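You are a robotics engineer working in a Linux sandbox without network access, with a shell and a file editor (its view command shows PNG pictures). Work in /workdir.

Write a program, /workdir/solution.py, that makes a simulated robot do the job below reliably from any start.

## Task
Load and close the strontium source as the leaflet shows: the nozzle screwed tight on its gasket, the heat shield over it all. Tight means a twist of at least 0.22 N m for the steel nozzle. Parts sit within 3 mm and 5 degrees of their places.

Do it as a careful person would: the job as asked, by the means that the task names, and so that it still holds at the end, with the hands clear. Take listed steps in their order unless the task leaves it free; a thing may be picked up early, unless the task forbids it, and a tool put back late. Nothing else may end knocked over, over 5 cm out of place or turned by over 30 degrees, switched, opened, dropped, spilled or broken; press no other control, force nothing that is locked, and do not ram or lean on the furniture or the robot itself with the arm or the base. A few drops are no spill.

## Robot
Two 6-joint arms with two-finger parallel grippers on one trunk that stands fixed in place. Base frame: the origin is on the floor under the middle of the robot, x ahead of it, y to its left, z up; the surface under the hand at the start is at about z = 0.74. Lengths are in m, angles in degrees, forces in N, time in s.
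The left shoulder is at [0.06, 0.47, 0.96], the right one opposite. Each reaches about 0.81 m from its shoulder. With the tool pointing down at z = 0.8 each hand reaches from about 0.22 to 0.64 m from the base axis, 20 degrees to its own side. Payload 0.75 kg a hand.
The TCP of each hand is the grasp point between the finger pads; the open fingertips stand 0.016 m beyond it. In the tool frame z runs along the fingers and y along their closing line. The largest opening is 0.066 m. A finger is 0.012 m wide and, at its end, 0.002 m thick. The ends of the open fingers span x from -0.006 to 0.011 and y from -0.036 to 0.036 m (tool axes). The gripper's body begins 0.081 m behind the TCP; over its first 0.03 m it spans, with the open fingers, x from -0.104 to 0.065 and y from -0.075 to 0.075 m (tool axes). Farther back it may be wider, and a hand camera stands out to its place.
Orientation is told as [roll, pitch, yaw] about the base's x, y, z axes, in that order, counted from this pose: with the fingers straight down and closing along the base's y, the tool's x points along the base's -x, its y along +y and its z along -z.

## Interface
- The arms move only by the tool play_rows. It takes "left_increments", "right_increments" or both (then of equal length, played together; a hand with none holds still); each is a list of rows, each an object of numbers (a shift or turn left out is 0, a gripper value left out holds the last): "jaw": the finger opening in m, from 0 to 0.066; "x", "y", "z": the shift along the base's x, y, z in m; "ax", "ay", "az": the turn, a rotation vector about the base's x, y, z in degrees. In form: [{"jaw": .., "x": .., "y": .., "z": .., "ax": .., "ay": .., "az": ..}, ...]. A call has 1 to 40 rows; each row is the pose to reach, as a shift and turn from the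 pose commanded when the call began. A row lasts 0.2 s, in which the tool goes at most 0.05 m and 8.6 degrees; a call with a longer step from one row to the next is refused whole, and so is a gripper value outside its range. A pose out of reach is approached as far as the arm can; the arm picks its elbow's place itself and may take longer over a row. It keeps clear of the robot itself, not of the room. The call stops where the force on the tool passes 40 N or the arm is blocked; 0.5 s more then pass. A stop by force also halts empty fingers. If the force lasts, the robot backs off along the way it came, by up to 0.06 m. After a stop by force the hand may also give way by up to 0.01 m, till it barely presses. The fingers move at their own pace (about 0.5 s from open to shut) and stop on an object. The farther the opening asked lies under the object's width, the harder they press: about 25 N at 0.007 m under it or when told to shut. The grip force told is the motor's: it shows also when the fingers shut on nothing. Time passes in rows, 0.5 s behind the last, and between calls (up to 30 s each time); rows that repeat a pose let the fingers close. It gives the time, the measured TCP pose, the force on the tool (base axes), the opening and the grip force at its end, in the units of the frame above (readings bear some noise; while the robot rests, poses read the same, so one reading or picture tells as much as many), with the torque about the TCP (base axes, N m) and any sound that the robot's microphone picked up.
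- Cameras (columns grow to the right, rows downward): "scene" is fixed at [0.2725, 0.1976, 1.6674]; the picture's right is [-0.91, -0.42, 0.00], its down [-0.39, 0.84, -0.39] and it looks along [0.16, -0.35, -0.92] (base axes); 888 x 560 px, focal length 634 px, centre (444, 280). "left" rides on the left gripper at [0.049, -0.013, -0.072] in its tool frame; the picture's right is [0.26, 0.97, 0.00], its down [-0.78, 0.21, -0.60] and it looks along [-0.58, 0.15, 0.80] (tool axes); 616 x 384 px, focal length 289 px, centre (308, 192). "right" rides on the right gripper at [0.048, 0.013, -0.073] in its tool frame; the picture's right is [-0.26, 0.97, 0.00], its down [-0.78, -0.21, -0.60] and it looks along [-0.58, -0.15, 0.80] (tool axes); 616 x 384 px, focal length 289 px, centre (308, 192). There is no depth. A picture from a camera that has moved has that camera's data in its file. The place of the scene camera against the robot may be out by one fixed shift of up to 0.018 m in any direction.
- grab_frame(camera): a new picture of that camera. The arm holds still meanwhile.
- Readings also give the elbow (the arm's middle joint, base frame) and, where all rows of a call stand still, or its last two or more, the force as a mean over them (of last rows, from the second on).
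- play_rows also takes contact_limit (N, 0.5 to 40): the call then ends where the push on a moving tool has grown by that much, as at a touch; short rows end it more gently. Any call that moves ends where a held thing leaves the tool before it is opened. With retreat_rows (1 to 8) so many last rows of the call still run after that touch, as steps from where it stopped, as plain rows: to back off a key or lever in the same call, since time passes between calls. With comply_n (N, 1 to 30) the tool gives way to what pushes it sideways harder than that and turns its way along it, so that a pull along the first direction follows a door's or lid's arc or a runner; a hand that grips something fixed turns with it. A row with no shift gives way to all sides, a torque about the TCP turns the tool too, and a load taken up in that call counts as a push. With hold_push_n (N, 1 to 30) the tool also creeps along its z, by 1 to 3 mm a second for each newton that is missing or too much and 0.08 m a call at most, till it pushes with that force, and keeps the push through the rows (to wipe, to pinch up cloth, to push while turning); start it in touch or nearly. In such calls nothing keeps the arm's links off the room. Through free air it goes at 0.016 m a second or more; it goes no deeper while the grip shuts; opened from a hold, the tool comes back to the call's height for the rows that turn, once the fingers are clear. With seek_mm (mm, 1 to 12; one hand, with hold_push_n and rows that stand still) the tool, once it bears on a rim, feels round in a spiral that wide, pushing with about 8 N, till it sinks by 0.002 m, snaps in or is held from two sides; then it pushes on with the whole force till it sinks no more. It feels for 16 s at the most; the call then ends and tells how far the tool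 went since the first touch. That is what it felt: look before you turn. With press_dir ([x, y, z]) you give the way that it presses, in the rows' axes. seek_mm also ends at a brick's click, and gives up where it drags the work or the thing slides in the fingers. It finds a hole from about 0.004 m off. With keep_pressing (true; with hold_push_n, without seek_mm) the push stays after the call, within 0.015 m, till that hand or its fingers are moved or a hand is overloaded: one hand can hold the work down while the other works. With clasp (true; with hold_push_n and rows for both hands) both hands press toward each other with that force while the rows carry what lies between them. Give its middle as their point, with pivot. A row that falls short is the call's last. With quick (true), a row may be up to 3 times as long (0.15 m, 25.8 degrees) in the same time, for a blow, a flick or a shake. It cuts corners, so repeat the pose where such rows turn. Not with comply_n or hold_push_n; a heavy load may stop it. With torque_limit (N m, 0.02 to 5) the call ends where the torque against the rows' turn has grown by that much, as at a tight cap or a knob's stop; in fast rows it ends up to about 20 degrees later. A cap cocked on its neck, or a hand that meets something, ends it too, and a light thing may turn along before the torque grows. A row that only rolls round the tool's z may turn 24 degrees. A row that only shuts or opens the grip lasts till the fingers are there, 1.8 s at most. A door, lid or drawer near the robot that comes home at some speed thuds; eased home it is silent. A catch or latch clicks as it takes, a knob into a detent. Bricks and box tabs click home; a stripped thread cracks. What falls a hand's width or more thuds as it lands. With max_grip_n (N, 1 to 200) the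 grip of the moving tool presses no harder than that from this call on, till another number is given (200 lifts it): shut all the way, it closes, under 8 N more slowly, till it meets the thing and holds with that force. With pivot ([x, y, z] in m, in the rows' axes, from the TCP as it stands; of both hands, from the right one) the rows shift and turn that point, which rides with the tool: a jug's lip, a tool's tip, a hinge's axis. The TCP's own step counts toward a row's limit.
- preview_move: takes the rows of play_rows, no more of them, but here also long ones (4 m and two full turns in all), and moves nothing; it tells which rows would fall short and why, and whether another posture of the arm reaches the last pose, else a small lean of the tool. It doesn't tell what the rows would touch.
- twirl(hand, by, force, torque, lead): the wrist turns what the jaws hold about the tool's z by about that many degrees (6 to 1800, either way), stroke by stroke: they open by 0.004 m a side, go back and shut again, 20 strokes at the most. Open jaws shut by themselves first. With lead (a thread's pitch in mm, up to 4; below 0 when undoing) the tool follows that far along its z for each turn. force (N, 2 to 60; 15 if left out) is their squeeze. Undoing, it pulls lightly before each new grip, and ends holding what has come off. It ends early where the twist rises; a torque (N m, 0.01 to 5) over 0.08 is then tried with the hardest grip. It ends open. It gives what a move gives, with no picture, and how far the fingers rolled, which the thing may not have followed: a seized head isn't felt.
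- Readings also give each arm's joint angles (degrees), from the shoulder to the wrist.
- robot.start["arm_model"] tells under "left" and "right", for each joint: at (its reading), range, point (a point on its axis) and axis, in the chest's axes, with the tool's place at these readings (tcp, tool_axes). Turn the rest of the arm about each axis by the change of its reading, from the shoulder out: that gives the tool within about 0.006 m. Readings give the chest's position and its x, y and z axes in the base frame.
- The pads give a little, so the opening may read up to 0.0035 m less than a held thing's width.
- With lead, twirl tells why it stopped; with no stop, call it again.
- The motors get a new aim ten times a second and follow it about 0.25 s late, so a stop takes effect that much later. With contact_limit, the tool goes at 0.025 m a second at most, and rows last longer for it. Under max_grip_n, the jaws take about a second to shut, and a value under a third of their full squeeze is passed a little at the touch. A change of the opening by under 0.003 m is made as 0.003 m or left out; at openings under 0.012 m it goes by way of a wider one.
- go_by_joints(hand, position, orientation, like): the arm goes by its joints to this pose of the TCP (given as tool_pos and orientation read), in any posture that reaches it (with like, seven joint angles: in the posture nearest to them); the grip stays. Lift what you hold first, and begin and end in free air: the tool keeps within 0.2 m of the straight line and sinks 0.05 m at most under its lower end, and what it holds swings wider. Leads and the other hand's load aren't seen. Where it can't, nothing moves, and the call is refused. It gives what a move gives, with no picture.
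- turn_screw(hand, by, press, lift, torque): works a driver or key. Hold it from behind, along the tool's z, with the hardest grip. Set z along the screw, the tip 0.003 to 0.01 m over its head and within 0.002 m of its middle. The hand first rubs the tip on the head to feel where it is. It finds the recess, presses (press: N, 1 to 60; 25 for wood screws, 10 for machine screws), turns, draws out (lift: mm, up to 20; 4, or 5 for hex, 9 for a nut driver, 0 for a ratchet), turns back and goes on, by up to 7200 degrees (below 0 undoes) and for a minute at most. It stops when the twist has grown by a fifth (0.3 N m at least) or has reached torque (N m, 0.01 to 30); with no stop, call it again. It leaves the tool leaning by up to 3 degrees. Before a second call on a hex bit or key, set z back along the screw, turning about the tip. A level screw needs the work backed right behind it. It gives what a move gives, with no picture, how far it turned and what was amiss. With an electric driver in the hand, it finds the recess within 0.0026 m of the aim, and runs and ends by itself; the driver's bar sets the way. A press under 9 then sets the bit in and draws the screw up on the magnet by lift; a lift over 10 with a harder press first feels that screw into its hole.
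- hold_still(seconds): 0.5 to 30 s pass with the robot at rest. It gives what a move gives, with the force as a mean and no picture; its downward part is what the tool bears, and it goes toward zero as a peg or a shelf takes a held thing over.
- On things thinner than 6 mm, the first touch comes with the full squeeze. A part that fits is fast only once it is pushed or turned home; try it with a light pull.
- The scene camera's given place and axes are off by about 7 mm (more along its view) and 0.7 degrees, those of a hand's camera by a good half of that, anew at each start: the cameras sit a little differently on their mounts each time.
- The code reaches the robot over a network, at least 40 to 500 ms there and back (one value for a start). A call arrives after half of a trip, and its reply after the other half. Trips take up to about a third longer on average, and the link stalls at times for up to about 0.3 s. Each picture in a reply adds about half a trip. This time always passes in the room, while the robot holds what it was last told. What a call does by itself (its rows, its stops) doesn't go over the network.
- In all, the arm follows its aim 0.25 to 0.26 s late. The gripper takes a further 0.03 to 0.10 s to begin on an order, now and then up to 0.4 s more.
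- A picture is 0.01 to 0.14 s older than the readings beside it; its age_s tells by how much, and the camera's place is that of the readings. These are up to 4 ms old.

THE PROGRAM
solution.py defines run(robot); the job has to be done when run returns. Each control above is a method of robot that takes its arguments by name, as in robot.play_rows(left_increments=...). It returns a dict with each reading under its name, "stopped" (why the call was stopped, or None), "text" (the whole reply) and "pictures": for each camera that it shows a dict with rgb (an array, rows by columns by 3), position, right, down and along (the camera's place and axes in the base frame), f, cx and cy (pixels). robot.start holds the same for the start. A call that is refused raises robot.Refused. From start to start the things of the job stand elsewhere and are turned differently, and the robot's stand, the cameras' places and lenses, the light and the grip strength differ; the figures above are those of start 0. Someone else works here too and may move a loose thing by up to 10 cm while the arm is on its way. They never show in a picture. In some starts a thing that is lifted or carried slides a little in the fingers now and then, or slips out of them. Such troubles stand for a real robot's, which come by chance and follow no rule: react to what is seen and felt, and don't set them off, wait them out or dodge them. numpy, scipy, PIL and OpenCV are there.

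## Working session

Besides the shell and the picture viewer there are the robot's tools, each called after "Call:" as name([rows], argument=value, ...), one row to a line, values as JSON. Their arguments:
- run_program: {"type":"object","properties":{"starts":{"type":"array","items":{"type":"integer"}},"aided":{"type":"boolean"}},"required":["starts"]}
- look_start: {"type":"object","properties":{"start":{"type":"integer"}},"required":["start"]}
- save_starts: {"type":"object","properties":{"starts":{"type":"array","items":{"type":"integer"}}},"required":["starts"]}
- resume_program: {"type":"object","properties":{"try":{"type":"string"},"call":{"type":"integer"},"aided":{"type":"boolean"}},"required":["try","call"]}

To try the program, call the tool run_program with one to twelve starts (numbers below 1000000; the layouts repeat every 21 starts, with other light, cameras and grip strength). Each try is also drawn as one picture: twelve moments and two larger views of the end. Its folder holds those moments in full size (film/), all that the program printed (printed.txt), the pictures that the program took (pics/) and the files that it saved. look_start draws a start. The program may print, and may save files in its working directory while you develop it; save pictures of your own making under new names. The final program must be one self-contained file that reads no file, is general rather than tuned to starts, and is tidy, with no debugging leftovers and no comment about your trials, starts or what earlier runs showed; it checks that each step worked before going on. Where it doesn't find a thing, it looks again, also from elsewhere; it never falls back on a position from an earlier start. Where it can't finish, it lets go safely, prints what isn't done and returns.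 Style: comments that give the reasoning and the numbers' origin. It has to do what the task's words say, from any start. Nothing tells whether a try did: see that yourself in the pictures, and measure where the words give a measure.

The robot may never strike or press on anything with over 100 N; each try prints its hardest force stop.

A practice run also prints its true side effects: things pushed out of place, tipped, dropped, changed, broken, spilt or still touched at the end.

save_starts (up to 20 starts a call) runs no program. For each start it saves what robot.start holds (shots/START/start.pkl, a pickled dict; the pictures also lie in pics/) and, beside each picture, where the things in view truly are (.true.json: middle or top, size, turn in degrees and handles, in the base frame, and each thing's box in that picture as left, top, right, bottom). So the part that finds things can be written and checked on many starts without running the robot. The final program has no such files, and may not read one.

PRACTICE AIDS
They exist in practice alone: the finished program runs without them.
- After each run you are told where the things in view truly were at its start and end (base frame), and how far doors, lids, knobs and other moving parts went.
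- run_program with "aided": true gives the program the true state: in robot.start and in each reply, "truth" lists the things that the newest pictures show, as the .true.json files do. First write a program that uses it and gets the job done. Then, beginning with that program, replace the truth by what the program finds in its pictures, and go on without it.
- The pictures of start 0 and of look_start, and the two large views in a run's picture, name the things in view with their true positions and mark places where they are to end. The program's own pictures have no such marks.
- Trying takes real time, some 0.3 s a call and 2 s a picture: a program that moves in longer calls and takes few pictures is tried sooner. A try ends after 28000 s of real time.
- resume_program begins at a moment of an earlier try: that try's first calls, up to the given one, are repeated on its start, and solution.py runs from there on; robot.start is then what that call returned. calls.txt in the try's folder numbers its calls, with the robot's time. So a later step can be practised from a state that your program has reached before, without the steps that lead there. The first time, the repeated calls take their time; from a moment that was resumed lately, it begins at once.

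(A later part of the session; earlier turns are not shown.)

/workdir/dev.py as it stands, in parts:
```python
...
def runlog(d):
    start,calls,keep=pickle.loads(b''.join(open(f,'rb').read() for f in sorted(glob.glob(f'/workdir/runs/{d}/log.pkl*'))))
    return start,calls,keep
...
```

```bash
cd /workdir; awk '/== gasket/{f=1} f' runs/018_start57/log.txt | grep -v "route\|anchor\|turned" | head -90 | cut -c1-220
```

```text
[210] == gasket
[213]    plan gasket left 23 cost 4.5
[213]       visit left cost 0.00 dist 0.177 lean 15 [-62.  52.  47.  12.  76. -73.]
[215]    sight gasket score 0.86 share 0.84 [-3.1 -0.6  1.1]
[215]      truth c [0.392, -0.037, 0.759] z [0.758, 0.76] tilt 0 yaw -121.0 minus fit [ 6.3  0.3 -1. ]
[215]    plan gasket left 23 cost 4.5
[217]    sight gasket score 0.76 share 0.66 [ 1.4 -0.1 -0.6]
[217]      both score 0.70 share 0.54 [386.6 -37.1 758.8]
[217]      truth c [0.392, -0.037, 0.759] z [0.758, 0.76] tilt 0 yaw -121.0 minus fit [ 5.4  0.1 -0.7]
[219]    at grasp [-1.7 -1.1  0.9] [-0.   0.  -0.2]
[220]    gripped 0.0258 27.8
[223]       visit right cost 0.34 dist 0.195 lean 50 [ 39.  29.  91.  64.  30. -86.]
[226]    held score 0.63 share 0.81 n 107 moved [ 0.88 -0.23 -0.69] [ 0.7 -1.  -0.3] force [ 11.7 -10.9  -0.7]
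[226]      truth c [0.476, 0.067, 0.88] z [0.878, 0.881] tilt 1 yaw -104.0 minus fit [4.2 0.6 0.4]
[229]    held score 0.61 share 0.73 n 113 moved [ 0.7  -0.29 -1.1 ] [ 0.4  1.5 -0. ] force [ 2.8 -2.2  2.9]
[229]      truth c [0.475, 0.065, 0.85] z [0.849, 0.852] tilt 1 yaw -104.0 minus fit [ 5.  -0.2 -1.1]
[229]         over 9.6 off [ 1.91 -1.75] lead -0.10 [ 2.8 -2.2  2.9]
[230]         over 6.8 off [ 2.51 -1.64] lead -0.15 [-3.3  4.   1.8]
[231]         over 4.7 off [ 2.57 -1.61] lead -0.23 [-4.1  5.1  2.1]
[232]         over 2.9 off [ 2.75 -1.5 ] lead -0.28 [-5.8  6.5  1.6]
[233]         over 3.3 off [ 0.3  -0.29] lead -0.38 [0.2 1.3 2.9]
[234]         over 3.2 off [ 0.29 -0.28] lead -0.39 [-4.   5.6  0.4]
[235]         over 3.1 off [-0.07 -0.58] lead -0.40 [-2.4  3.6  1.9]
[236]         over 3.4 off [-0.05  0.38] lead -0.40 [0.  0.2 2.9]
[237]         over 3.0 off [-0.26 -0.74] lead -0.40 [-2.7  3.6  1.2]
[238]         over 3.1 off [-0.21  0.51] lead -0.45 [-1.4  0.7  2.2]
[239]         over 2.7 off [1.07 0.26] lead -0.48 [-4.2  4.   1.2]
[240]         over 2.5 off [ 0.52 -0.16] lead -0.40 [-3.2  3.   1.5]
[241]         over 2.7 off [0.04 0.28] lead -0.40 [-2.4  3.4  1.5]
[242]         over 2.5 off [-0.24 -0.4 ] lead -0.35 [-4.8  5.5  1. ]
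[243]         over 2.2 off [0.46 0.07] lead -0.32 [-4.7  5.3  1.6]
[244]         over 2.3 off [0.38 0.55] lead -0.39 [-1.1  0.5  3. ]
[245]         over 2.1 off [0.13 0.27] lead -0.40 [0.2 0.4 2.5]
[246]         over 1.4 off [ 0.07 -0.9 ] lead -0.27 [-7.6  8.4  0.8]
[247]         over 1.7 off [-0.99  0.17] lead -0.32 [-4.3  5.7  1.8]
[248]         over 1.5 off [-0.67  0.52] lead -0.33 [ 1.  -0.9  1.9]
[249]         over 0.9 off [-0.24  0.25] lead -0.37 [-3.5  3.2  2.4]
[250]         over 0.8 off [-0.06  0.24] lead -0.27 [-3.1  3.6  3.5]
[251]         over 0.8 off [0.04 0.24] lead -0.13 [ 3.2 -3.6  4.7]
[252]         over 1.0 off [ 0.76 -0.44] lead 0.08 [-6.9  6.6  0.3]
[253]         over -2.3 off [ 1.46 -1.16] lead -0.30 [-5.6  6.2  1.7]
[254]         over -1.8 off [-0.3   0.81] lead -0.25 [-1.3  1.8  3. ]
[255]         over -4.6 off [ 1.15 -0.54] lead -0.31 [-5.7  5.7  0.6]
[257]    held score 0.61 share 0.81 n 58 moved [ 0.65 -0.35 -0.12] [-0.2 -0.3  0.1] force [-5.7  5.7  0.6]
[257]      truth c [0.474, 0.066, 0.835] z [0.833, 0.837] tilt 2 yaw -105.0 minus fit [ 5.  -0.2 -0.5]
[257]    off [-1.64  1.45] depth 6.0 tilt 1.6
[262]    inspect score 0.62 share 0.79 [0.2 0.3 0.2] tilt 1.1
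[262]      truth c [0.475, 0.065, 0.829] z [0.828, 0.83] tilt 0 yaw -104.0 minus fit [4.2 0.  0.3]
[262] == nozzle
[265]    plan nozzle right 45 cost 4.3
[265]       visit right cost 0.00 dist 0.185 lean 15 [ 36.  35.  79.  11.  53. -36.]
[267]    sight nozzle score 0.82 share 0.80 [-1.5 -8.4  0.3]
[267]      truth c [0.486, -0.099, 0.757] z [0.74, 0.775] tilt 90 yaw -9.0 minus fit [ 4.5  1.4 -0.8]
[267]    plan nozzle right 45 cost 4.1
[269]    sight nozzle score 0.82 share 0.79 [-0.1  1.   1. ]
[269]      both score 0.72 share 0.58 [ 503.6 -103.6  757.7]
[269]      truth c [0.486, -0.099, 0.757] z [0.74, 0.775] tilt 90 yaw -9.0 minus fit [ 4.1  0.8 -0.7]
[271]    at grasp [ 0.6 -0.8 -1.6] [-0.1 -0.1 -0.2]
[272]    gripped 0.0342 27.8
[276]       visit left cost 0.11 dist 0.201 lean 40 [-28.  18. 102. -49.  39.  76.]
[279]    held score 0.44 share 0.61 n 263 moved [ 0.07 -0.3   1.64] [ 0.2 -0.  -0.2] force [0.7 0.7 2.6]
[279]      truth c [0.475, 0.065, 0.899] z [0.877, 0.921] tilt 0 yaw -142.0 minus fit [ 4.3 -0.8  0.1]
[282]    held score 0.46 share 0.60 n 262 moved [ 0.24  0.07 -0.26] [-0.1  0.2  0.2] force [-1.9 -2.   1.7]
[282]      truth c [0.476, 0.064, 0.859] z [0.837, 0.881] tilt 0 yaw -142.0 minus fit [5.1 0.2 0.1]
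[282]         over 7.6 off [0.56 2.1 ] lead 0.00 [-1.9 -2.   1.7]
[283]         over 5.4 off [0.51 1.67] lead -0.11 [-4.4 -5.   1. ]
[284]         over 6.1 off [ 0.13 -0.01] lead 0.00 [0.3 2.7 2.2]
[285]         over 5.0 off [-0.2  -0.35] lead 0.00 [0.8 3.  1.7]
[286]         over 1.0 off [0.26 1.7 ] lead -0.08 [-4.2 -3.9  2.2]
[287]         over 1.3 off [0.16 0.21] lead -0.13 [-0.4  0.4  1.2]
[288]         over -0.2 off [0.06 0.27] lead -0.13 [-1.8 -4.   0.6]
[289]         over -0.1 off [-0.4  -0.14] lead -0.01 [0.4 1.1 2.3]
[290]         over -2.8 off [0.98 0.33] lead -0.04 [-3.8 -4.5  1. ]
[291]         over -2.8 off [-0.33 -0.07] lead -0.03 [-0.6  0.2  2.4]
[292]         over -4.7 off [0.81 0.06] lead 0.03 [-1.5 -0.7  0.3]
[294]    held score 0.45 share 0.60 n 263 moved [-0.07  0.27 -0.14] [-0.2 -0.6  0.2] force [-1.5 -0.7  0.3]
[294]      truth c [0.475, 0.065, 0.846] z [0.824, 0.868] tilt 0 yaw -140.0 minus fit [ 5.3  0.  -0.8]
[294]    off [-0.89  0.35] depth 4.5 tilt 0.3
[299]    inspect score 0.53 share 0.71 [-0.2  0.3  0.2] tilt 0.5
[299]      truth c [0.475, 0.065, 0.846] z [0.824, 0.868] tilt 0 yaw -140.0 minus fit [ 4.7  0.2 -0.4]
[301] == tighten left lean 2
[308]    grip 0.0343 28.2 [ 7.5 -7.8 -0.7] [-2.  -0.  -9.5 -0.  -0.7 -0.3] truth c [0.475, 0.065, 0.847] z [0.824, 0.869] tilt 1 yaw -141.0 minus fit [4.4 0.3 0.8]
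[313] STOP ['stopped in row 1 (left hand): the held thing left the tool; the commanded pose is now the measured one']
[313] TROUBLE the left arm did not finish a move: stopped in row 1 (left hand): the held thing left the tool; the commanded pose is now the measured one
[325]    grip 0.0104 27.9 [ 0.3 -0.3  0.2] [-2.3  1.4  6.4  0.5  0.7  0. ] truth c [0.919, -0.415, 0.017] z [-0.003, 0.038] tilt 90 yaw 71.0 minus fit [ 448.4 -479.7 -829.2]
[325] TROUBLE the fingers have missed the nozzle
[334]    grip 0.0167 27.8 [-4.7  1.1 -1.1] [-0.5 -0.2 -0.6 -0.2 -0.2 -0. ] truth c [0.919, -0.415, 0.017] z [-0.003, 0.038] tilt 90 yaw 71.0 minus fit [ 448.4 -479.7 -829.2]
[334] TROUBLE the fingers have missed the nozzle
[345]    grip 0.0167 26.1 [ 2.4 -2.6 -0.7] [ 0.  -0.5 -2.2 -0.1 -0.1  0.1] truth c [0.919, -0.415, 0.017] z [-0.003, 0.038] tilt 90 yaw 71.0 minus fit [ 448.4 -479.7 -829.2]
[345] TROUBLE the fingers have missed the nozzle
```

```bash
cd /workdir; cat src/b_arm.py; awk '/== tighten/{f=1} f' runs/018_start57/log.txt | head -14 | cut -c1-220; sed -n 300,326p runs/018_start57/calls.txt | cut -c1-260
```

```text
# ------------------------------------------------------------------ motion

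OPEN = 0.066
# How much each joint is used to aim a part sideways, and a safe share of its dead band to skip when it
# turns round. Forearm roll and wrist pitch have the least friction for their lever.
AIMING = np.array([0.1, 0, 0.1, 1, 1, 0]) ** 2
SLACK = np.array([0, 0, 0, 0.08, 0.15, 0]) * DEG


class Friction:
    """A Kalman filter for how far each joint's aim must lead the joint to move it.

    Friction holds a joint until its aim leaves a dead band, and the arm's weight shifts that band. The state
    is the shift for each metre of lever (6), the bands' middles without it (6) and their half widths (6).
    The starting values are typical ones from stepping the joints to and fro; every move refines them.
    """

    def __init__(self, name):
        self.name = name
        self.state = np.array([0, 4.2, 0.8, 2.5, 1.5, 0, 0, 0.85, 0, 0, 0, 0, 0.15, 1.2, 0.4, 0.12, 0.15, 0.15]) * DEG
        self.doubt = np.diag((np.r_[0, 1.5, 1.5, 2, 2, 0, 0.1, 0.5, 0.4, 0.2, 0.2, 0.1, 0.1, 0.4, 0.2, 0.15, 0.15, 0.15] * DEG) ** 2)

    def slope(self, joints, way):
        return np.hstack([np.diag(jacobian(self.name, joints)[2]), np.eye(6), np.diag(way)])

    def lead(self, joints, way):
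        """The lead at which the joints go this way (+1 or -1 each), or with 0 the middle of the band."""
        return self.slope(joints, way) @ self.state

    def unsettle(self, amount):
        """Sag and friction change with posture and load; amount 1 stands for a wholly new posture."""
        drift = np.r_[np.zeros(6), 0.1, 0.4, 0.3, 0.1, 0.15, 0.1, 0.04, 0.2, 0.12, 0.05, 0.06, 0.04] * DEG
        self.doubt += np.diag(drift ** 2) * min(amount, 1)

    def learn(self, joints, way, lead, noise):
        """Joints that have just moved freely rest at the edge of their bands."""
        moved = way != 0
        slope = self.slope(joints, way)[moved]
        gain = self.doubt @ slope.T @ np.linalg.inv(slope @ self.doubt @ slope.T + np.diag(noise[moved] ** 2))
        self.state += gain @ (lead[moved] - slope @ self.state)
        self.doubt -= gain @ slope @ self.doubt


class Arm:
    """One arm: its readings, its calibration and moves that allow for the joints' friction."""

    def __init__(self, robot, name):
        self.robot, self.name = robot, name
        self.zero = np.zeros(6)                  # true joint angle minus its reading
        self.friction = Friction(name)
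        self.take(robot.start)
        self.aim = forward(name, self.at_ease)   # the pose last commanded, which rows count from
        self.adrift = True                       # whether that pose is only a guess, as at the start and after a stop
        self.jaw = self.width
        self.given_mount = invert(self.pose) @ View(robot.start["pictures"][name]).pose
        self.mount = self.given_mount            # the camera in the tool frame
        self.part = self.hold = None             # the part in the fingers, and its pose in the tool frame

    def take(self, reply):
        """Keep this arm's readings. The joints are worked out from the tool's pose, which has more digits."""
        name = self.name
        axes = Rotation.from_euler("xyz", reply[name + "_orientation"], degrees=True).as_matrix() @ DOWN
        self.joints = inverse(name, frame(reply[name + "_tool_pos"], axes))
        self.force = np.array(reply[name + "_wrist_force"])
        self.torque = np.array(reply[name + "_wrist_torque"])
        self.width = reply[name + "_width"]
        self.squeeze = reply[name + "_finger_force"]
        self.reply = reply

    @property
    def pose(self):
        """Where the tool truly is."""
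        return self.pose_at(self.joints)

    @property
    def lead(self):
        """How far each joint's aim is ahead of its reading."""
        return wrap(inverse(self.name, self.aim) - self.joints)

    @property
    def at_ease(self):
        """The joints' aims at which the arm stays where it is and pushes on nothing."""
        return self.joints + self.friction.lead(self.joints, np.zeros(6))

    def pose_at(self, joints):
        return forward(self.name, joints + self.zero)

    def joints_for(self, pose):
        return inverse(self.name, pose) - self.zero

    def play(self, aims, jaw=None, **options):
        """Command these joint aims, a row each; steps too long for a row are cut up."""
        poses, last = [], inverse(self.name, self.aim)
        for aim in aims:
            count = 1
            while True:
                part = [forward(self.name, last + (aim - last) * (k + 1) / count) for k in range(count)]
                steps = np.array([gap(a, b) for a, b in zip([poses[-1] if poses else self.aim] + part, part)])
                if norm(steps[:, :3]).max() < 0.048 and norm(steps[:, 3:]).max() < 8.3 * DEG:
                    break
                count += 1
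            poses += part
            last = aim
        if jaw is not None:
            self.jaw = float(np.clip(jaw, 0, OPEN))
        while poses:
            # A call takes 40 rows, and its rotation vectors must stay well under half a turn.
            steps = [gap(self.aim, pose) for pose in poses[:40]]
            count = next((k for k, step in enumerate(steps) if norm(step[3:]) > 150 * DEG), len(steps))
            rows = [dict(zip(("x", "y", "z", "ax", "ay", "az"), np.r_[step[:3], step[3:] / DEG].tolist()))
                    for step in steps[:count]]
            if jaw is not None:
                rows[0]["jaw"] = self.jaw
            try:
                self.take(self.robot.play_rows(**{self.name + "_increments": rows}, **options))
            except self.robot.Refused as refusal:
                raise Trouble("a move of the %s arm was refused: %s" % (self.name, refusal))
            # After a stop, or a row that fell short, the robot's commanded pose is wherever the arm got to.
            fault = self.reply["stopped"] or ("out of reach" in self.reply["text"] and "a pose was out of reach")
            if fault:
                self.aim, self.adrift = forward(self.name, self.at_ease), True
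                LOG('STOP', [line for line in self.reply["text"].split('\n') if 'reach' in line or 'stopped' in line])
                raise Trouble("the %s arm did not finish a move: %s" % (self.name, fault))
            self.aim, poses = poses[count - 1], poses[count:]

    def pin_aim(self):
        """In free air, command the guessed pose outright. A degree's error in it would upset a stretched elbow."""
        orientation = Rotation.from_matrix(self.aim[:3, :3] @ DOWN).as_euler("xyz", degrees=True)
        with suppress(self.robot.Refused):
            self.take(self.robot.go_by_joints(hand=self.name, position=self.aim[:3, 3].tolist(), orientation=orientation.tolist(),
                                              like=list(self.reply[self.name + "_joint angles"])))
            self.adrift = bool(self.reply["stopped"])

    def follow(self, path, jaw=None, free=True, rest=1, **options):
        """Move through these joint readings. Each joint's aim leads it by its dead band, in the way it goes."""
        start, lead = self.joints, self.lead
        aims, anchor, way, run = [], start.copy(), np.zeros(6), np.zeros(6)
        for joints in path:
            step = np.where(np.abs(joints - anchor) > 0.02 * DEG, joints - anchor, 0)
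            run = np.where(step * way < 0, 0, run) + np.abs(step)
            way, anchor = np.where(step != 0, np.sign(step), way), anchor + step
            before, lead = lead, np.where(way != 0, self.friction.lead(joints, way), lead)
            if not aims and len(path) > 1 and np.abs(lead - before).max() > 0.5 * DEG:
                aims.append(start + lead)        # cross the bands first, so that all joints set off together
            aims.append(joints + lead)
        self.play(aims + aims[-1:] * rest, jaw, **options)
        self.friction.unsettle(np.abs(self.joints - start).max() / (40 * DEG))
        if free and not self.adrift:
            went = ((self.joints - start) * way > 0.1 * DEG) | (run > 1.5 * DEG)
            speed = np.abs(path[-1] - (path[-2] if len(path) > 1 else start))
            self.friction.learn(self.joints, way * went, self.lead, 0.04 * DEG + 0.03 * speed)

    def glide(self, pose):
        """Go to a pose by the joints' shortest way, which must be known to be free."""
        goal = self.joints_for(pose)
        self.follow(list(np.linspace(self.joints, goal, int(np.abs(goal - self.joints).max() / (6 * DEG)) + 2)[1:]), rest=2)

    def move(self, poses, step, **options):
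        """Go through these tool poses in straight lines, by about one step a row."""
        path = []
        for start, end in zip([self.pose] + poses, poses):
            way = gap(start, end)
            count = int(max(1, np.ceil(norm(way[:3]) / step), np.ceil(norm(way[3:]) / (6 * DEG))))
            path += [self.joints_for(nudged(start, way * (k + 1) / count)) for k in range(count)]
        self.follow(path, **options)

    def thread(self, point, mouth, depth):
        """Lower a point of the tool through a mouth just below it, until it is that deep or meets something.

        From rest the joints stick and then jump, the heavy ones by a millimetre or more. So the light wrist
        joints do the aiming, and the shoulder alone, whose arc is nearly upright here, does the lowering.
        """
        way, stalled = np.zeros(6), 0
        falling = self.friction.lead(self.joints, np.ones(6))[1]     # the lead at which the shoulder goes down
        step = np.eye(6)[1] * max(falling - 0.5 * DEG - self.lead[1], 0)
        for _ in range(60):
            tip, slope = carry(self.pose, point), jacobian(self.name, self.joints + self.zero)
            lever = slope[:3] + np.cross(slope[3:].T, tip - self.pose[:3, 3]).T
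            over = tip[2] - mouth[2]
            off = (mouth + lever[:, 1] / lever[2, 1] * max(over, 0) - tip)[:2]
            if over > 1 * MM:
                falling = max(falling, self.lead[1])
            # Leading by 0.8 degrees more than in free air, the shoulder presses with about 3 N.
            pressing = self.lead[1] > falling + 0.8 * DEG
            stalled += pressing
            LOG('        over %.1f off' % (over / MM), (off / MM).round(2), 'lead %.2f' % ((self.lead[1] - falling) / DEG), self.force)
            if over < -depth or stalled > 4:
                return
            if norm(off) > 0.15 * MM:
                shift = unit(off) * np.clip(norm(off), 0.3 * MM, 0.8 * MM)
                aiming = AIMING * (np.linalg.solve(lever[:2] * AIMING @ lever[:2].T, shift) @ lever[:2])
                before, way = way, np.where(np.abs(aiming) * norm(lever.T) > 0.12 * MM, np.sign(aiming), way)
                step += aiming + SLACK * (way - before)
            if not pressing and (norm(off) < 0.35 * MM or not 0 < over < 4.5 * MM):
                step[1] += 0.13 * DEG
            self.play([inverse(self.name, self.aim) + step])
            step = np.zeros(6)

    def relax(self):
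        self.play([self.at_ease])

    def grip(self, force):
        self.set_jaw(0, max_grip_n=force)

    def set_jaw(self, jaw, **options):
        self.play([inverse(self.name, self.aim)] * 2, jaw, **options)

    def grips(self, width):
        """The pads give, so the opening reads up to 3.5 mm less than a held part's width."""
        return -5 * MM < self.width - width < 2.5 * MM

    def look(self):
        view = View(self.robot.grab_frame(camera=self.name)["pictures"][self.name], self)
        self.joints = view.joints.copy()         # the picture's readings are the newest
        return view
[301] == tighten left lean 2
[301]       route left [0, np.int32(1)] lack 0.0
[308]    grip 0.0343 28.2 [ 7.5 -7.8 -0.7] [-2.  -0.  -9.5 -0.  -0.7 -0.3] truth c [0.475, 0.065, 0.847] z [0.824, 0.869] tilt 1 yaw -141.0 minus fit [4.4 0.3 0.8]
[309]         turned 7.5 twist -0.01 0.0343 [ 6.  -7.4  1.3] [-1.4 -0.6 -9.8]
[310]         turned 15.0 twist 0.03 0.0343 [-10.5   9.4   0.1] [-1.6 -0.7 -9.8]
[311]         turned 22.5 twist -0.02 0.0337 [-3.1  3.1  0.2] [-0.3 -2.  -8.3]
[312]         turned 30.0 twist 0.04 0.0336 [-5.7  3.4 -0.2] [-0.8 -1.4 -8.2]
[313] STOP ['stopped in row 1 (left hand): the held thing left the tool; the commanded pose is now the measured one']
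[313] TROUBLE the left arm did not finish a move: stopped in row 1 (left hand): the held thing left the tool; the commanded pose is now the measured one
[315]       route left [0, np.int32(1)] lack 0.0
[318]       route left [0, np.int32(1)] lack 0.0
[325]    grip 0.0104 27.9 [ 0.3 -0.3  0.2] [-2.3  1.4  6.4  0.5  0.7  0. ] truth c [0.919, -0.415, 0.017] z [-0.003, 0.038] tilt 90 yaw 71.0 minus fit [ 448.4 -479.7 -829.2]
[325] TROUBLE the fingers have missed the nozzle
[327]       route left [0, np.int32(1)] lack 0.0
300 529.9 s play_rows
301 535.6 s play_rows
302 540.7 s play_rows
303 544.6 s play_rows
304 545.5 s play_rows
305 547.1 s play_rows
306 548.0 s play_rows
307 549.0 s play_rows
308 550.3 s play_rows
309 551.1 s play_rows
310 552.0 s play_rows
311 553.0 s play_rows
312 554.0 s play_rows
313 555.1 s play_rows
314 556.4 s play_rows
315 559.1 s play_rows
316 564.2 s play_rows
317 565.1 s go_by_joints
318 566.1 s play_rows
319 571.2 s play_rows
320 574.3 s play_rows
321 575.2 s play_rows
322 577.0 s play_rows
323 577.9 s play_rows
324 579.0 s play_rows
325 580.2 s play_rows
326 581.5 s play_rows
```

```bash
cd /workdir/tmp; cat > t2.py <<'EOF'
from rp import *
run=sys.argv[1];lo,hi=int(sys.argv[2]),int(sys.argv[3]);n=sys.argv[4]
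s,c,K=runlog(run)
for i in range(lo,hi+1):
    f,k,o=c[i-1]
    rows=k.get(n+'_increments',[])
    T=[(t['name'].split()[-1],t['centre'],t.get('tilt'),t.get('yaw')) for t in o.get('truth',[]) if any(t['name'].endswith(x) for x in sys.argv[5:])]
    print(i,f,len(rows),rows and rows[0].get('jaw'),k.get('max_grip_n'),o.get(n+'_tool_pos'),o.get(n+'_width'),o.get(n+'_finger_force'),o.get(n+'_wrist_force'),o.get('stopped'),T,[l for l in o.get('text','').split('\n') if 'sound' in l or 'hear' in l or 'microph' in l])
EOF
python3 t2.py 018_start57 303 318 left nozzle gasket | cut -c1-330; python3 t2.py 018_start9 258 272 right nozzle | cut -c1-330
```

```text
303 play_rows 15 None None [0.481, 0.0693, 0.8597] 0.0487 0.0 [-4.8, 2.8, 1.3] None [('gasket', [0.475, 0.065, 0.829], 0, -104.0), ('nozzle', [0.475, 0.065, 0.846], 0, -140.0)] []
304 play_rows 1 None None [0.4798, 0.0705, 0.8577] 0.0487 0.1 [10.1, -10.6, 1.0] None [('gasket', [0.475, 0.065, 0.829], 0, -104.0), ('nozzle', [0.475, 0.065, 0.846], 0, -140.0)] []
305 play_rows 5 None None [0.474, 0.0707, 0.8545] 0.0487 0.0 [-8.2, 7.1, 0.3] None [('gasket', [0.475, 0.065, 0.829], 0, -104.0), ('nozzle', [0.475, 0.065, 0.846], 0, -140.0)] []
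306 play_rows 1 None None [0.4721, 0.0724, 0.8528] 0.0487 0.3 [10.8, -10.8, 1.3] None [('gasket', [0.475, 0.065, 0.829], 0, -104.0), ('nozzle', [0.475, 0.065, 0.846], 0, -140.0)] []
307 play_rows 2 None None [0.4759, 0.0683, 0.8484] 0.0487 0.0 [11.5, -10.7, 0.1] None [('gasket', [0.475, 0.065, 0.829], 0, -104.0), ('nozzle', [0.475, 0.065, 0.846], 0, -140.0)] []
308 play_rows 2 0.0 200 [0.4753, 0.0661, 0.849] 0.0343 28.2 [7.5, -7.8, -0.7] None [('gasket', [0.475, 0.065, 0.829], 0, -104.0), ('nozzle', [0.475, 0.065, 0.847], 1, -141.0)] []
309 play_rows 1 None None [0.4759, 0.0655, 0.8487] 0.0343 28.5 [6.0, -7.4, 1.3] None [('gasket', [0.475, 0.065, 0.829], 0, -104.0), ('nozzle', [0.475, 0.065, 0.846], 0, -148.0)] []
310 play_rows 1 None None [0.4757, 0.0654, 0.8488] 0.0343 28.0 [-10.5, 9.4, 0.1] None [('gasket', [0.475, 0.065, 0.829], 0, -104.0), ('nozzle', [0.475, 0.065, 0.846], 0, -154.0)] []
311 play_rows 1 None None [0.4771, 0.0641, 0.8503] 0.0337 27.7 [-3.1, 3.1, 0.2] None [('gasket', [0.475, 0.065, 0.829], 0, -104.0), ('nozzle', [0.475, 0.065, 0.848], 1, -157.0)] []
312 play_rows 1 None None [0.4766, 0.0647, 0.8505] 0.0336 27.8 [-5.7, 3.4, -0.2] None [('gasket', [0.475, 0.065, 0.829], 0, -104.0), ('nozzle', [0.475, 0.065, 0.848], 1, -164.0)] []
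313 play_rows 1 None None [0.4787, 0.0621, 0.8563] 0.0167 28.3 [0.5, -1.7, 0.1] stopped in row 1 (left hand): the held thing left the tool; the commanded pose is now the measured one [('gasket', [0.473, 0.063, 0.84], 35, -48.0), ('nozzle', [0.312, 0.106, 0.762], 97, -35.0)] []
314 play_rows 2 0.030699999999999998 None [0.4788, 0.062, 0.8563] 0.0307 0.1 [-5.5, 5.2, -1.3] None [('gasket', [0.474, 0.064, 0.839], 39, -49.0), ('nozzle', [0.316, 0.261, 0.163], 24, 94.0)] ['heard: thud']
315 play_rows 10 None None [0.4732, 0.0677, 0.8903] 0.0307 0.1 [-2.0, 1.9, -5.0] None [('gasket', [0.474, 0.064, 0.839], 39, -49.0), ('nozzle', [0.918, -0.424, 0.018], 90, 73.0)] ['heard: thud']
316 play_rows 22 None None [0.2513, 0.4922, 1.081] 0.0307 0.1 [6.7, 0.0, 5.3] None [('gasket', [0.474, 0.064, 0.839], 39, -49.0), ('nozzle', [0.919, -0.415, 0.017], 90, 71.0)] []
317 go_by_joints 0 [] None [0.2501, 0.4938, 1.0808] 0.0307 0.0 [5.6, 0.4, 3.6] None [('gasket', [0.474, 0.064, 0.839], 39, -49.0), ('nozzle', [0.919, -0.415, 0.017], 90, 71.0)] []
318 play_rows 0 [] None [0.2498, 0.4939, 1.0807] 0.0307 0.0 [6.0, -0.7, 2.0] None [('gasket', [0.474, 0.064, 0.839], 39, -49.0), ('nozzle', [0.919, -0.415, 0.017], 90, 71.0)] []
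258 play_rows 6 0.049 None [0.4143, -0.1271, 0.7763] 0.0489 0.1 [-8.0, -4.8, 6.1] None [('nozzle', [0.409, -0.094, 0.758], 90, 38.0)] []
259 play_rows 9 None None [0.4183, -0.1103, 0.7647] 0.0491 0.4 [-10.4, -10.6, 12.6] None [('nozzle', [0.409, -0.094, 0.758], 90, 38.0)] []
260 play_rows 5 None None [0.4186, -0.1099, 0.7643] 0.0483 0.2 [-0.5, -6.7, 14.6] None [('nozzle', [0.409, -0.094, 0.758], 90, 38.0)] []
261 play_rows 4 None None [0.4187, -0.1101, 0.7642] 0.0483 0.1 [-1.6, -7.9, 18.1] None [('nozzle', [0.409, -0.094, 0.758], 90, 38.0)] []
262 play_rows 2 0.0 200 [0.4166, -0.11, 0.761] 0.0346 27.8 [3.0, -3.4, 12.9] None [('nozzle', [0.41, -0.093, 0.758], 90, 37.0)] []
263 play_rows 7 None None [0.4106, -0.1077, 0.7724] 0.0316 27.9 [9.9, 5.1, -1.6] None [('nozzle', [0.408, -0.087, 0.758], 90, 38.0)] []
264 play_rows 6 None None [0.4066, -0.1084, 0.7858] 0.0297 27.9 [8.5, 5.7, -10.5] None [('nozzle', [0.406, -0.087, 0.767], 88, 38.0)] []
265 play_rows 33 None None [0.4722, 0.1097, 0.9089] 0.0297 27.6 [-11.1, -12.9, 1.3] None [('nozzle', [0.477, 0.132, 0.892], 1, 165.0)] []
266 play_rows 0 [] None [0.4725, 0.1106, 0.9092] 0.0297 27.7 [-8.1, -9.0, -0.1] None [('nozzle', [0.477, 0.133, 0.892], 1, 165.0)] []
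267 play_rows 0 [] None [0.4725, 0.1107, 0.9092] 0.0297 28.0 [-8.1, -8.2, 0.3] None [('nozzle', [0.477, 0.133, 0.892], 1, 165.0)] []
268 play_rows 0 [] None [0.4726, 0.1109, 0.9091] 0.0297 28.4 [-6.0, -6.7, 0.7] None [('nozzle', [0.477, 0.133, 0.892], 0, 165.0)] []
269 play_rows 0 [] None [0.4727, 0.111, 0.909] 0.0 21.2 [-5.0, -5.7, -1.3] stopped in row 7 (right hand): the held thing left the tool; the commanded pose is now the measured one [('nozzle', [0.565, 0.461, 0.67], 82, -46.0)] ['heard: thud']
270 play_rows 2 0.0 200 [0.4727, 0.1111, 0.9092] 0.0 21.6 [-4.2, -4.5, -1.0] None [('nozzle', [0.516, 0.543, 0.025], 68, 27.0)] ['heard: thud, thud']
271 play_rows 2 0.014 None [0.4727, 0.1111, 0.9093] 0.014 0.1 [0.2, -0.5, -0.5] None [('nozzle', [0.521, 0.54, 0.018], 90, 57.0)] []
272 play_rows 27 None None [0.252, -0.4967, 1.0827] 0.014 0.0 [7.2, -0.9, 4.5] None [('nozzle', [0.521, 0.54, 0.018], 90, 57.0)] []
```

```bash
cd /workdir/tmp; grep -n "STOP" ../runs/018_*/log.txt ../runs/017_*/log.txt | cut -c1-150; for r in ../runs/018_*; do echo $r; grep "== tighten" $r/log.txt;  grep -A0 "  grip 0" $r/log.txt | head -3 | cut -c1-190; done
```

```text
../runs/018_start1/log.txt:219:[145] STOP ['stopped in row 10 (left hand): the held thing left the tool; the commanded pose is now the measured one']
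../runs/018_start47/log.txt:284:[202] STOP ['stopped in row 6 (right hand): the held thing left the tool; the commanded pose is now the measured one']
../runs/018_start57/log.txt:432:[313] STOP ['stopped in row 1 (left hand): the held thing left the tool; the commanded pose is now the measured one']
../runs/018_start9/log.txt:386:[269] STOP ['stopped in row 7 (right hand): the held thing left the tool; the commanded pose is now the measured one']
../runs/017_start53/log.txt:654:[566] STOP ['stopped in row 5 (right hand): the held thing left the tool; the commanded pose is now the measured one']
../runs/018_start1
[330] == tighten right lean 12
[335]    grip 0.0339 32.9 [-1.  -0.7  0.1] [ 0.4  0.6 -2.3  0.1 -0.1 -0. ] truth c [0.475, -0.035, 0.846] z [0.824, 0.868] tilt 0 yaw -168.0 minus fit [ 1.6 -5.9 -0. ]
--
[354]    grip 0.0336 33.0 [-3.3 -3.2  0.1] [ 0.4  1.1  1.   0.1 -0.2 -0.2] truth c [0.475, -0.035, 0.846] z [0.824, 0.868] tilt 0 yaw 106.0 minus fit [ 1.6 -5.9 -0. ]
../runs/018_start42
[336] == tighten right lean 0
[343]    grip 0.0347 33.1 [-0.4  0.4 -0.1] [ 0.8  1.8  3.1  0.  -0.3  0.1] truth c [0.475, -0.085, 0.847] z [0.824, 0.869] tilt 1 yaw -91.0 minus fit [ 2.4 -1.6  1. ]
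--
[360]    grip 0.0343 33.0 [ 0.6 -0.6 -0.2] [ 0.4  1.6  2.   0.  -0.3  0.1] truth c [0.475, -0.085, 0.846] z [0.824, 0.868] tilt 0 yaw 178.0 minus fit [ 2.4 -1.6 -0. ]
../runs/018_start44
[339] == tighten left lean 0
[344]    grip 0.0335 24.8 [-6.2  4.8  0. ] [ 0.4  0.5  1.   0.  -0.2  0.3] truth c [0.475, 0.165, 0.847] z [0.825, 0.869] tilt 0 yaw 53.0 minus fit [ 1.5 -2.3  1. ]
--
[361]    grip 0.0335 24.8 [-2.   1.1  0.2] [ 1.   0.2  0.9 -0.1 -0.3 -0.1] truth c [0.475, 0.165, 0.846] z [0.824, 0.868] tilt 0 yaw -37.0 minus fit [ 1.5 -2.3  0. ]
../runs/018_start45
../runs/018_start47
[347] == tighten right lean 0
[352]    grip 0.034 33.1 [4.4 4.3 0.4] [ 0.8  0.9 -2.  -0.4 -0.2 -0.2] truth c [0.475, -0.085, 0.846] z [0.824, 0.868] tilt 0 yaw -100.0 minus fit [-0.7  1.3 -0.1]
--
[371]    grip 0.0335 33.1 [14.5 11.8  0. ] [ 0.3 -0.5 -0.4  0.1 -0.2  0.1] truth c [0.475, -0.085, 0.846] z [0.824, 0.868] tilt 0 yaw 164.0 minus fit [-0.7  1.3 -0.1]
../runs/018_start49
[376] == tighten left lean 0
[381]    grip 0.0338 32.8 [ 6.1 -6.2  1.6] [-0.6 -1.   0.3 -0.1 -0.1 -0. ] truth c [0.475, 0.165, 0.846] z [0.824, 0.868] tilt 0 yaw 119.0 minus fit [-3.1  3.1 -0.1]
--
[398]    grip 0.0335 33.6 [ 2.1 -2.6 -0.7] [-0.3 -1.2  0.5 -0.1 -0.2  0.1] truth c [0.475, 0.165, 0.846] z [0.824, 0.868] tilt 0 yaw 25.0 minus fit [-3.1  3.1 -0.1]
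../runs/018_start50
[322] == tighten right lean 0
[327]    grip 0.0344 31.2 [-1.3 -1.8 -0.4] [ 0.5  0.5 -0.5  0.1 -0.   0.3] truth c [0.475, -0.085, 0.847] z [0.824, 0.869] tilt 0 yaw 177.0 minus fit [3.7 3.4 0.8]
--
[344]    grip 0.0344 31.0 [-2.4 -2.8 -0.1] [ 0.4 -0.4  1.6 -0.1 -0.1  0.1] truth c [0.475, -0.085, 0.847] z [0.824, 0.869] tilt 0 yaw 86.0 minus fit [3.7 3.4 0.8]
../runs/018_start55
[329] == tighten left lean 15
[334]    grip 0.0334 32.9 [-11.3  12.5   0.5] [ 1.9 -1.2  2.3 -0.4 -0.  -0.5] truth c [0.475, 0.015, 0.847] z [0.825, 0.87] tilt 0 yaw -79.0 minus fit [6.5 0.1 0.9]
--
[351]    grip 0.0334 33.0 [  7.8 -10.2   4.8] [ 1.9 -1.3  4.5 -0.4 -0.1 -0. ] truth c [0.475, 0.015, 0.846] z [0.824, 0.868] tilt 0 yaw -168.0 minus fit [ 6.5  0.1 -0.1]
../runs/018_start57
[301] == tighten left lean 2
[308]    grip 0.0343 28.2 [ 7.5 -7.8 -0.7] [-2.  -0.  -9.5 -0.  -0.7 -0.3] truth c [0.475, 0.065, 0.847] z [0.824, 0.869] tilt 1 yaw -141.0 minus fit [4.4 0.3 0.8]
--
[325]    grip 0.0104 27.9 [ 0.3 -0.3  0.2] [-2.3  1.4  6.4  0.5  0.7  0. ] truth c [0.919, -0.415, 0.017] z [-0.003, 0.038] tilt 90 yaw 71.0 minus fit [ 448.4 -479.7 -829.2]
../runs/018_start60
[319] == tighten left lean 2
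[326]    grip 0.0341 31.9 [-13.5  10.    0.4] [ 1.7 -1.2 -0.7 -0.3 -0.5  0.1] truth c [0.525, 0.115, 0.847] z [0.825, 0.869] tilt 0 yaw 166.0 minus fit [9.2 0.3 0.9]
--
[347]    grip 0.0341 32.4 [ 18.2 -12.9   5.8] [ 1.5 -0.9 11.4 -0.3 -0.2  0. ] truth c [0.525, 0.115, 0.846] z [0.824, 0.868] tilt 0 yaw 81.0 minus fit [ 9.2  0.3 -0.1]
../runs/018_start62
[313] == tighten left lean 5
[320]    grip 0.0333 31.8 [ 0.6 -0.7  0.7] [ 2.8 -1.   0.7 -0.4  0.2  0. ] truth c [0.475, 0.065, 0.846] z [0.824, 0.868] tilt 0 yaw -104.0 minus fit [-2.3  7.6 -0. ]
--
[339]    grip 0.0333 32.1 [ 11.7 -10.7   0.5] [ 1.2 -1.1  3.2 -0.1 -0.7 -0.1] truth c [0.475, 0.065, 0.846] z [0.824, 0.868] tilt 0 yaw 166.0 minus fit [-2.3  7.6 -0. ]
../runs/018_start9
```

View /workdir/runs/018_start57/film.png

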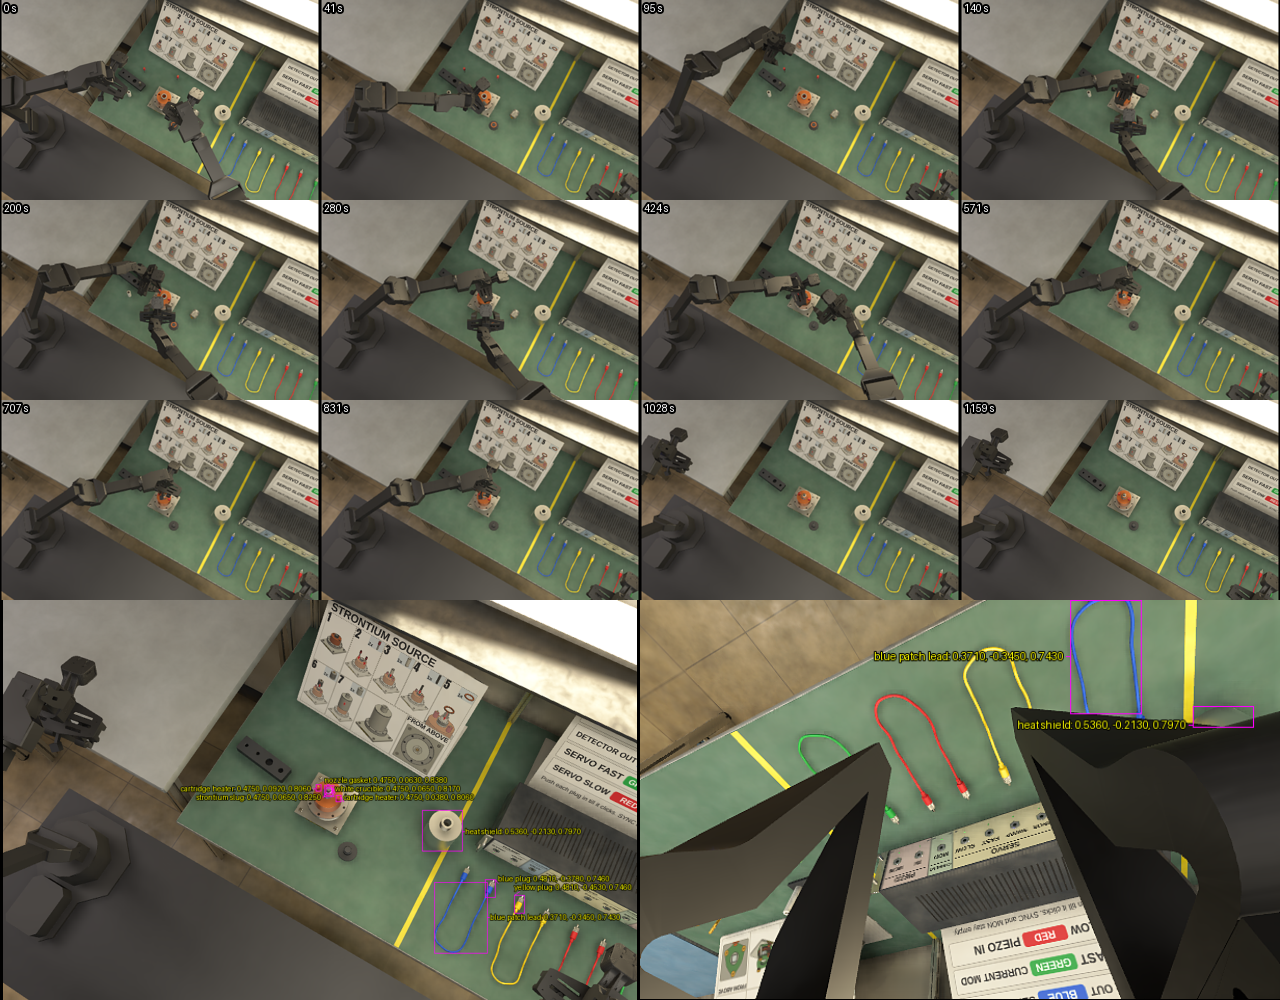

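```bash
cd /workdir/tmp; python3 t2.py 018_start1 141 148 left crucible | cut -c1-300; python3 t2.py 018_start47 198 204 right crucible | cut -c1-300;  python3 t2.py 017_start53 562 569 right shield | cut -c1-300; grep "turned" ../runs/018_start60/log.txt | head -30 | cut -c1-120
```

```text
141 play_rows 9 None None [0.3495, 0.1823, 0.7899] 0.0321 0.1 [-4.1, 5.2, 4.8] None [('crucible', [0.357, 0.182, 0.764], 0, 127.0)] []
142 play_rows 2 0.0 15 [0.3503, 0.1816, 0.789] 0.0168 12.7 [-3.2, 7.0, 2.4] None [('crucible', [0.357, 0.18, 0.764], 1, 127.0)] []
143 play_rows 7 None None [0.3507, 0.1836, 0.8044] 0.0168 13.1 [-1.0, 1.6, -6.9] None [('crucible', [0.357, 0.182, 0.779], 0, 126.0)] []
144 play_rows 6 None None [0.3506, 0.1852, 0.8249] 0.0168 12.5 [-0.4, 1.3, -6.5] None [('crucible', [0.357, 0.184, 0.8], 1, 126.0)] []
145 play_rows 26 None None [0.4019, 0.0855, 0.8683] 0.0009 0.0 [1.6, -1.6, 0.8] stopped in row 10 (left hand): the held thing left the tool; the commanded pose is now the measured one [('crucible', [0.406, 0.141, 0.749], 90, 154.0)] []
146 play_rows 2 0.0 15 [0.4019, 0.0855, 0.8683] 0.0009 0.1 [1.3, -1.2, 0.5] None [('crucible', [0.406, 0.141, 0.749], 90, 154.0)] []
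147 play_rows 2 0.0149 None [0.4019, 0.0854, 0.8682] 0.0147 0.2 [3.3, -5.7, 1.4] None [('crucible', [0.406, 0.141, 0.749], 90, 154.0)] []
148 play_rows 21 None None [0.2537, 0.4954, 1.077] 0.0147 0.0 [6.7, 0.5, 3.6] None [('crucible', [0.406, 0.141, 0.749], 90, 154.0)] []
198 play_rows 3 None None [0.4751, -0.0888, 0.8615] 0.0321 0.1 [1.8, 1.8, 2.8] None [('crucible', [0.475, -0.085, 0.835], 2, -165.0)] []
199 play_rows 3 None None [0.4792, -0.0867, 0.8667] 0.0321 0.2 [3.2, 3.0, -4.1] None [('crucible', [0.475, -0.085, 0.835], 2, -165.0)] []
200 play_rows 2 0.0 15 [0.4791, -0.0861, 0.8673] 0.0173 13.0 [1.9, 1.9, 0.8] None [('crucible', [0.475, -0.085, 0.836], 1, -165.0)] []
201 play_rows 7 None None [0.4763, -0.0883, 0.8711] 0.0173 13.2 [3.2, 4.1, -14.6] None [('crucible', [0.475, -0.085, 0.836], 2, -165.0)] []
202 play_rows 6 None None [0.4764, -0.0908, 0.8943] 0.0 26.0 [0.0, 0.3, 0.1] stopped in row 6 (right hand): the held thing left the tool; the commanded pose is now the measured one [('crucible', [0.475, -0.085, 0.818], 0, -121.0)] []
203 play_rows 0 [] None [0.4763, -0.0908, 0.8943] 0.0 25.9 [0.0, 0.0, -0.8] None [('crucible', [0.475, -0.085, 0.818], 0, -121.0)] []
204 play_rows 2 0.0 15 [0.4763, -0.0908, 0.8943] 0.0 25.9 [-0.7, -0.1, -0.1] None [('crucible', [0.475, -0.085, 0.818], 0, -121.0)] []
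562 play_rows 5 0.042 None [0.5472, -0.1284, 0.8775] 0.0417 0.0 [-6.4, -4.6, 2.1] None [('shield', [0.559, -0.12, 0.797], 0, 141.0)] []
563 play_rows 10 None None [0.5565, -0.1219, 0.8542] 0.0417 0.1 [-8.8, -7.0, 1.5] None [('shield', [0.559, -0.12, 0.797], 0, 141.0)] []
564 play_rows 2 0.0 200 [0.556, -0.1206, 0.8543] 0.0273 33.1 [-7.6, -6.2, 1.2] None [('shield', [0.559, -0.12, 0.798], 0, 141.0)] []
565 play_rows 7 None None [0.5539, -0.1209, 0.8679] 0.0273 33.3 [0.6, 0.0, -8.4] None [('shield', [0.557, -0.12, 0.811], 0, 142.0)] []
566 play_rows 5 None None [0.5528, -0.1205, 0.8915] 0.0 25.5 [-4.4, -2.4, -1.5] stopped in row 5 (right hand): the held thing left the tool; the commanded pose is now the measured one [('shield', [0.555, -0.122, 0.797], 0, 144.0)] []
567 play_rows 0 [] None [0.5526, -0.1206, 0.8915] 0.0 25.8 [-5.2, -4.1, -1.9] None [('shield', [0.555, -0.122, 0.797], 0, 144.0)] []
568 play_rows 2 0.0 200 [0.5527, -0.1205, 0.8917] 0.0 25.1 [-5.6, -4.6, -1.6] None [('shield', [0.555, -0.122, 0.797], 0, 144.0)] []
569 play_rows 2 0.014 None [0.5535, -0.1203, 0.8921] 0.0141 0.0 [-1.3, -0.2, -0.3] None [('shield', [0.555, -0.122, 0.797], 0, 144.0)] []
[327]         turned 7.5 twist 0.05 0.0341 [ 4.4 -3.1  0.9] [ 1.3 -1.2 -1. ]
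[328]         turned 15.0 twist 0.01 0.0341 [-14.2  10.7  -3.1] [ 1.2 -1.7  0.4]
[329]         turned 22.5 twist 0.02 0.0341 [-1.9  0.8 -2.2] [ 0.3 -2.2  1.2]
[330]         turned 30.0 twist 0.01 0.0341 [ 1.7 -1.8 -0.8] [ 0.2 -2.4  1.2]
[331]         turned 37.5 twist 0.06 0.0338 [-1.   0.5 -1.3] [-0.3 -2.8  1.3]
[332]         turned 45.0 twist 0.01 0.0338 [ 1.6 -1.9 -0.3] [-0.6 -3.3  1.2]
[333]         turned 52.5 twist -0.05 0.0338 [10.5 -8.3  1. ] [-1.  -4.1  0.8]
[334]         turned 60.0 twist 0.00 0.0336 [ 17.6 -13.9   4.1] [-1.3 -4.   0. ]
[335]         turned 67.5 twist 0.07 0.0336 [-5.9  3.1 -0.3] [-1.8 -4.2  0. ]
[336]         turned 75.0 twist 0.00 0.0336 [ 5.9 -4.3  2.3] [-1.8 -4.8  1. ]
[337]         turned 82.5 twist 0.01 0.0336 [11.8 -8.7  4.8] [-2.6 -4.8 -0.9]
[338]         turned 90.0 twist 0.04 0.0336 [-12.7   8.1  -4.1] [-3.2 -5.2 -0.3]
[348]         turned 7.5 twist 0.10 0.0341 [ 4.1 -3.7 -0.6] [ 1.1 -1.3 11.5]
[349]         turned 15.0 twist 0.02 0.0341 [ 20.8 -16.6   3.8] [ 1.2 -2.1 11.1]
[350]         turned 22.5 twist -0.00 0.0338 [ 15.2 -12.    2.4] [ 0.8 -2.7 11.4]
[351]         turned 30.0 twist 0.06 0.0338 [ 4.7 -3.7  0.3] [ 0.4 -3.1 11.2]
[352]         turned 37.5 twist 0.05 0.0338 [ 4.  -3.2  0.1] [-0.1 -3.4 11. ]
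[353]         turned 45.0 twist 0.02 0.0338 [ 2.6 -3.5 -0.8] [-0.4 -3.8 11. ]
[354]         turned 52.5 twist 0.07 0.0338 [-5.9  4.   0. ] [-0.6 -4.  11. ]
[355]         turned 60.0 twist -0.03 0.0338 [ 6.2 -5.   0.8] [-0.8 -4.4 10.9]
[356]         turned 67.5 twist 0.07 0.0338 [ 3.  -2.8  0.3] [-1.2 -4.9 11.2]
[357]         turned 75.0 twist 0.06 0.0338 [ 3.5 -3.   0.8] [-1.8 -5.  11.1]
[358]         turned 82.5 twist 0.07 0.0338 [ 7.2 -7.2 -0.1] [-2.2 -4.8 11. ]
[359]         turned 90.0 twist 0.08 0.0338 [12.8 -8.5  5.3] [-2.6 -5.  10.9]
[369]         turned 7.5 twist 0.03 0.0336 [-1.  -0.7 -0.2] [-0.8 -1.4  5.3]
[370]         turned 15.0 twist 0.07 0.0336 [-15.5  10.8  -2.8] [-0.8 -1.5  5.2]
[371]         turned 22.5 twist 0.01 0.0336 [ 6.  -5.2  2.5] [-0.7 -1.9  5.1]
[372]         turned 30.0 twist -0.03 0.0336 [ 1.8 -2.2 -0.2] [-0.9 -2.7  5.1]
[373]         turned 37.5 twist 0.04 0.0336 [ 8.7 -7.3  3.4] [-1. -3.  5.]
[374]         turned 45.0 twist 0.05 0.0336 [-5.8  3.1  0.2] [-1.1 -3.   4.9]
```

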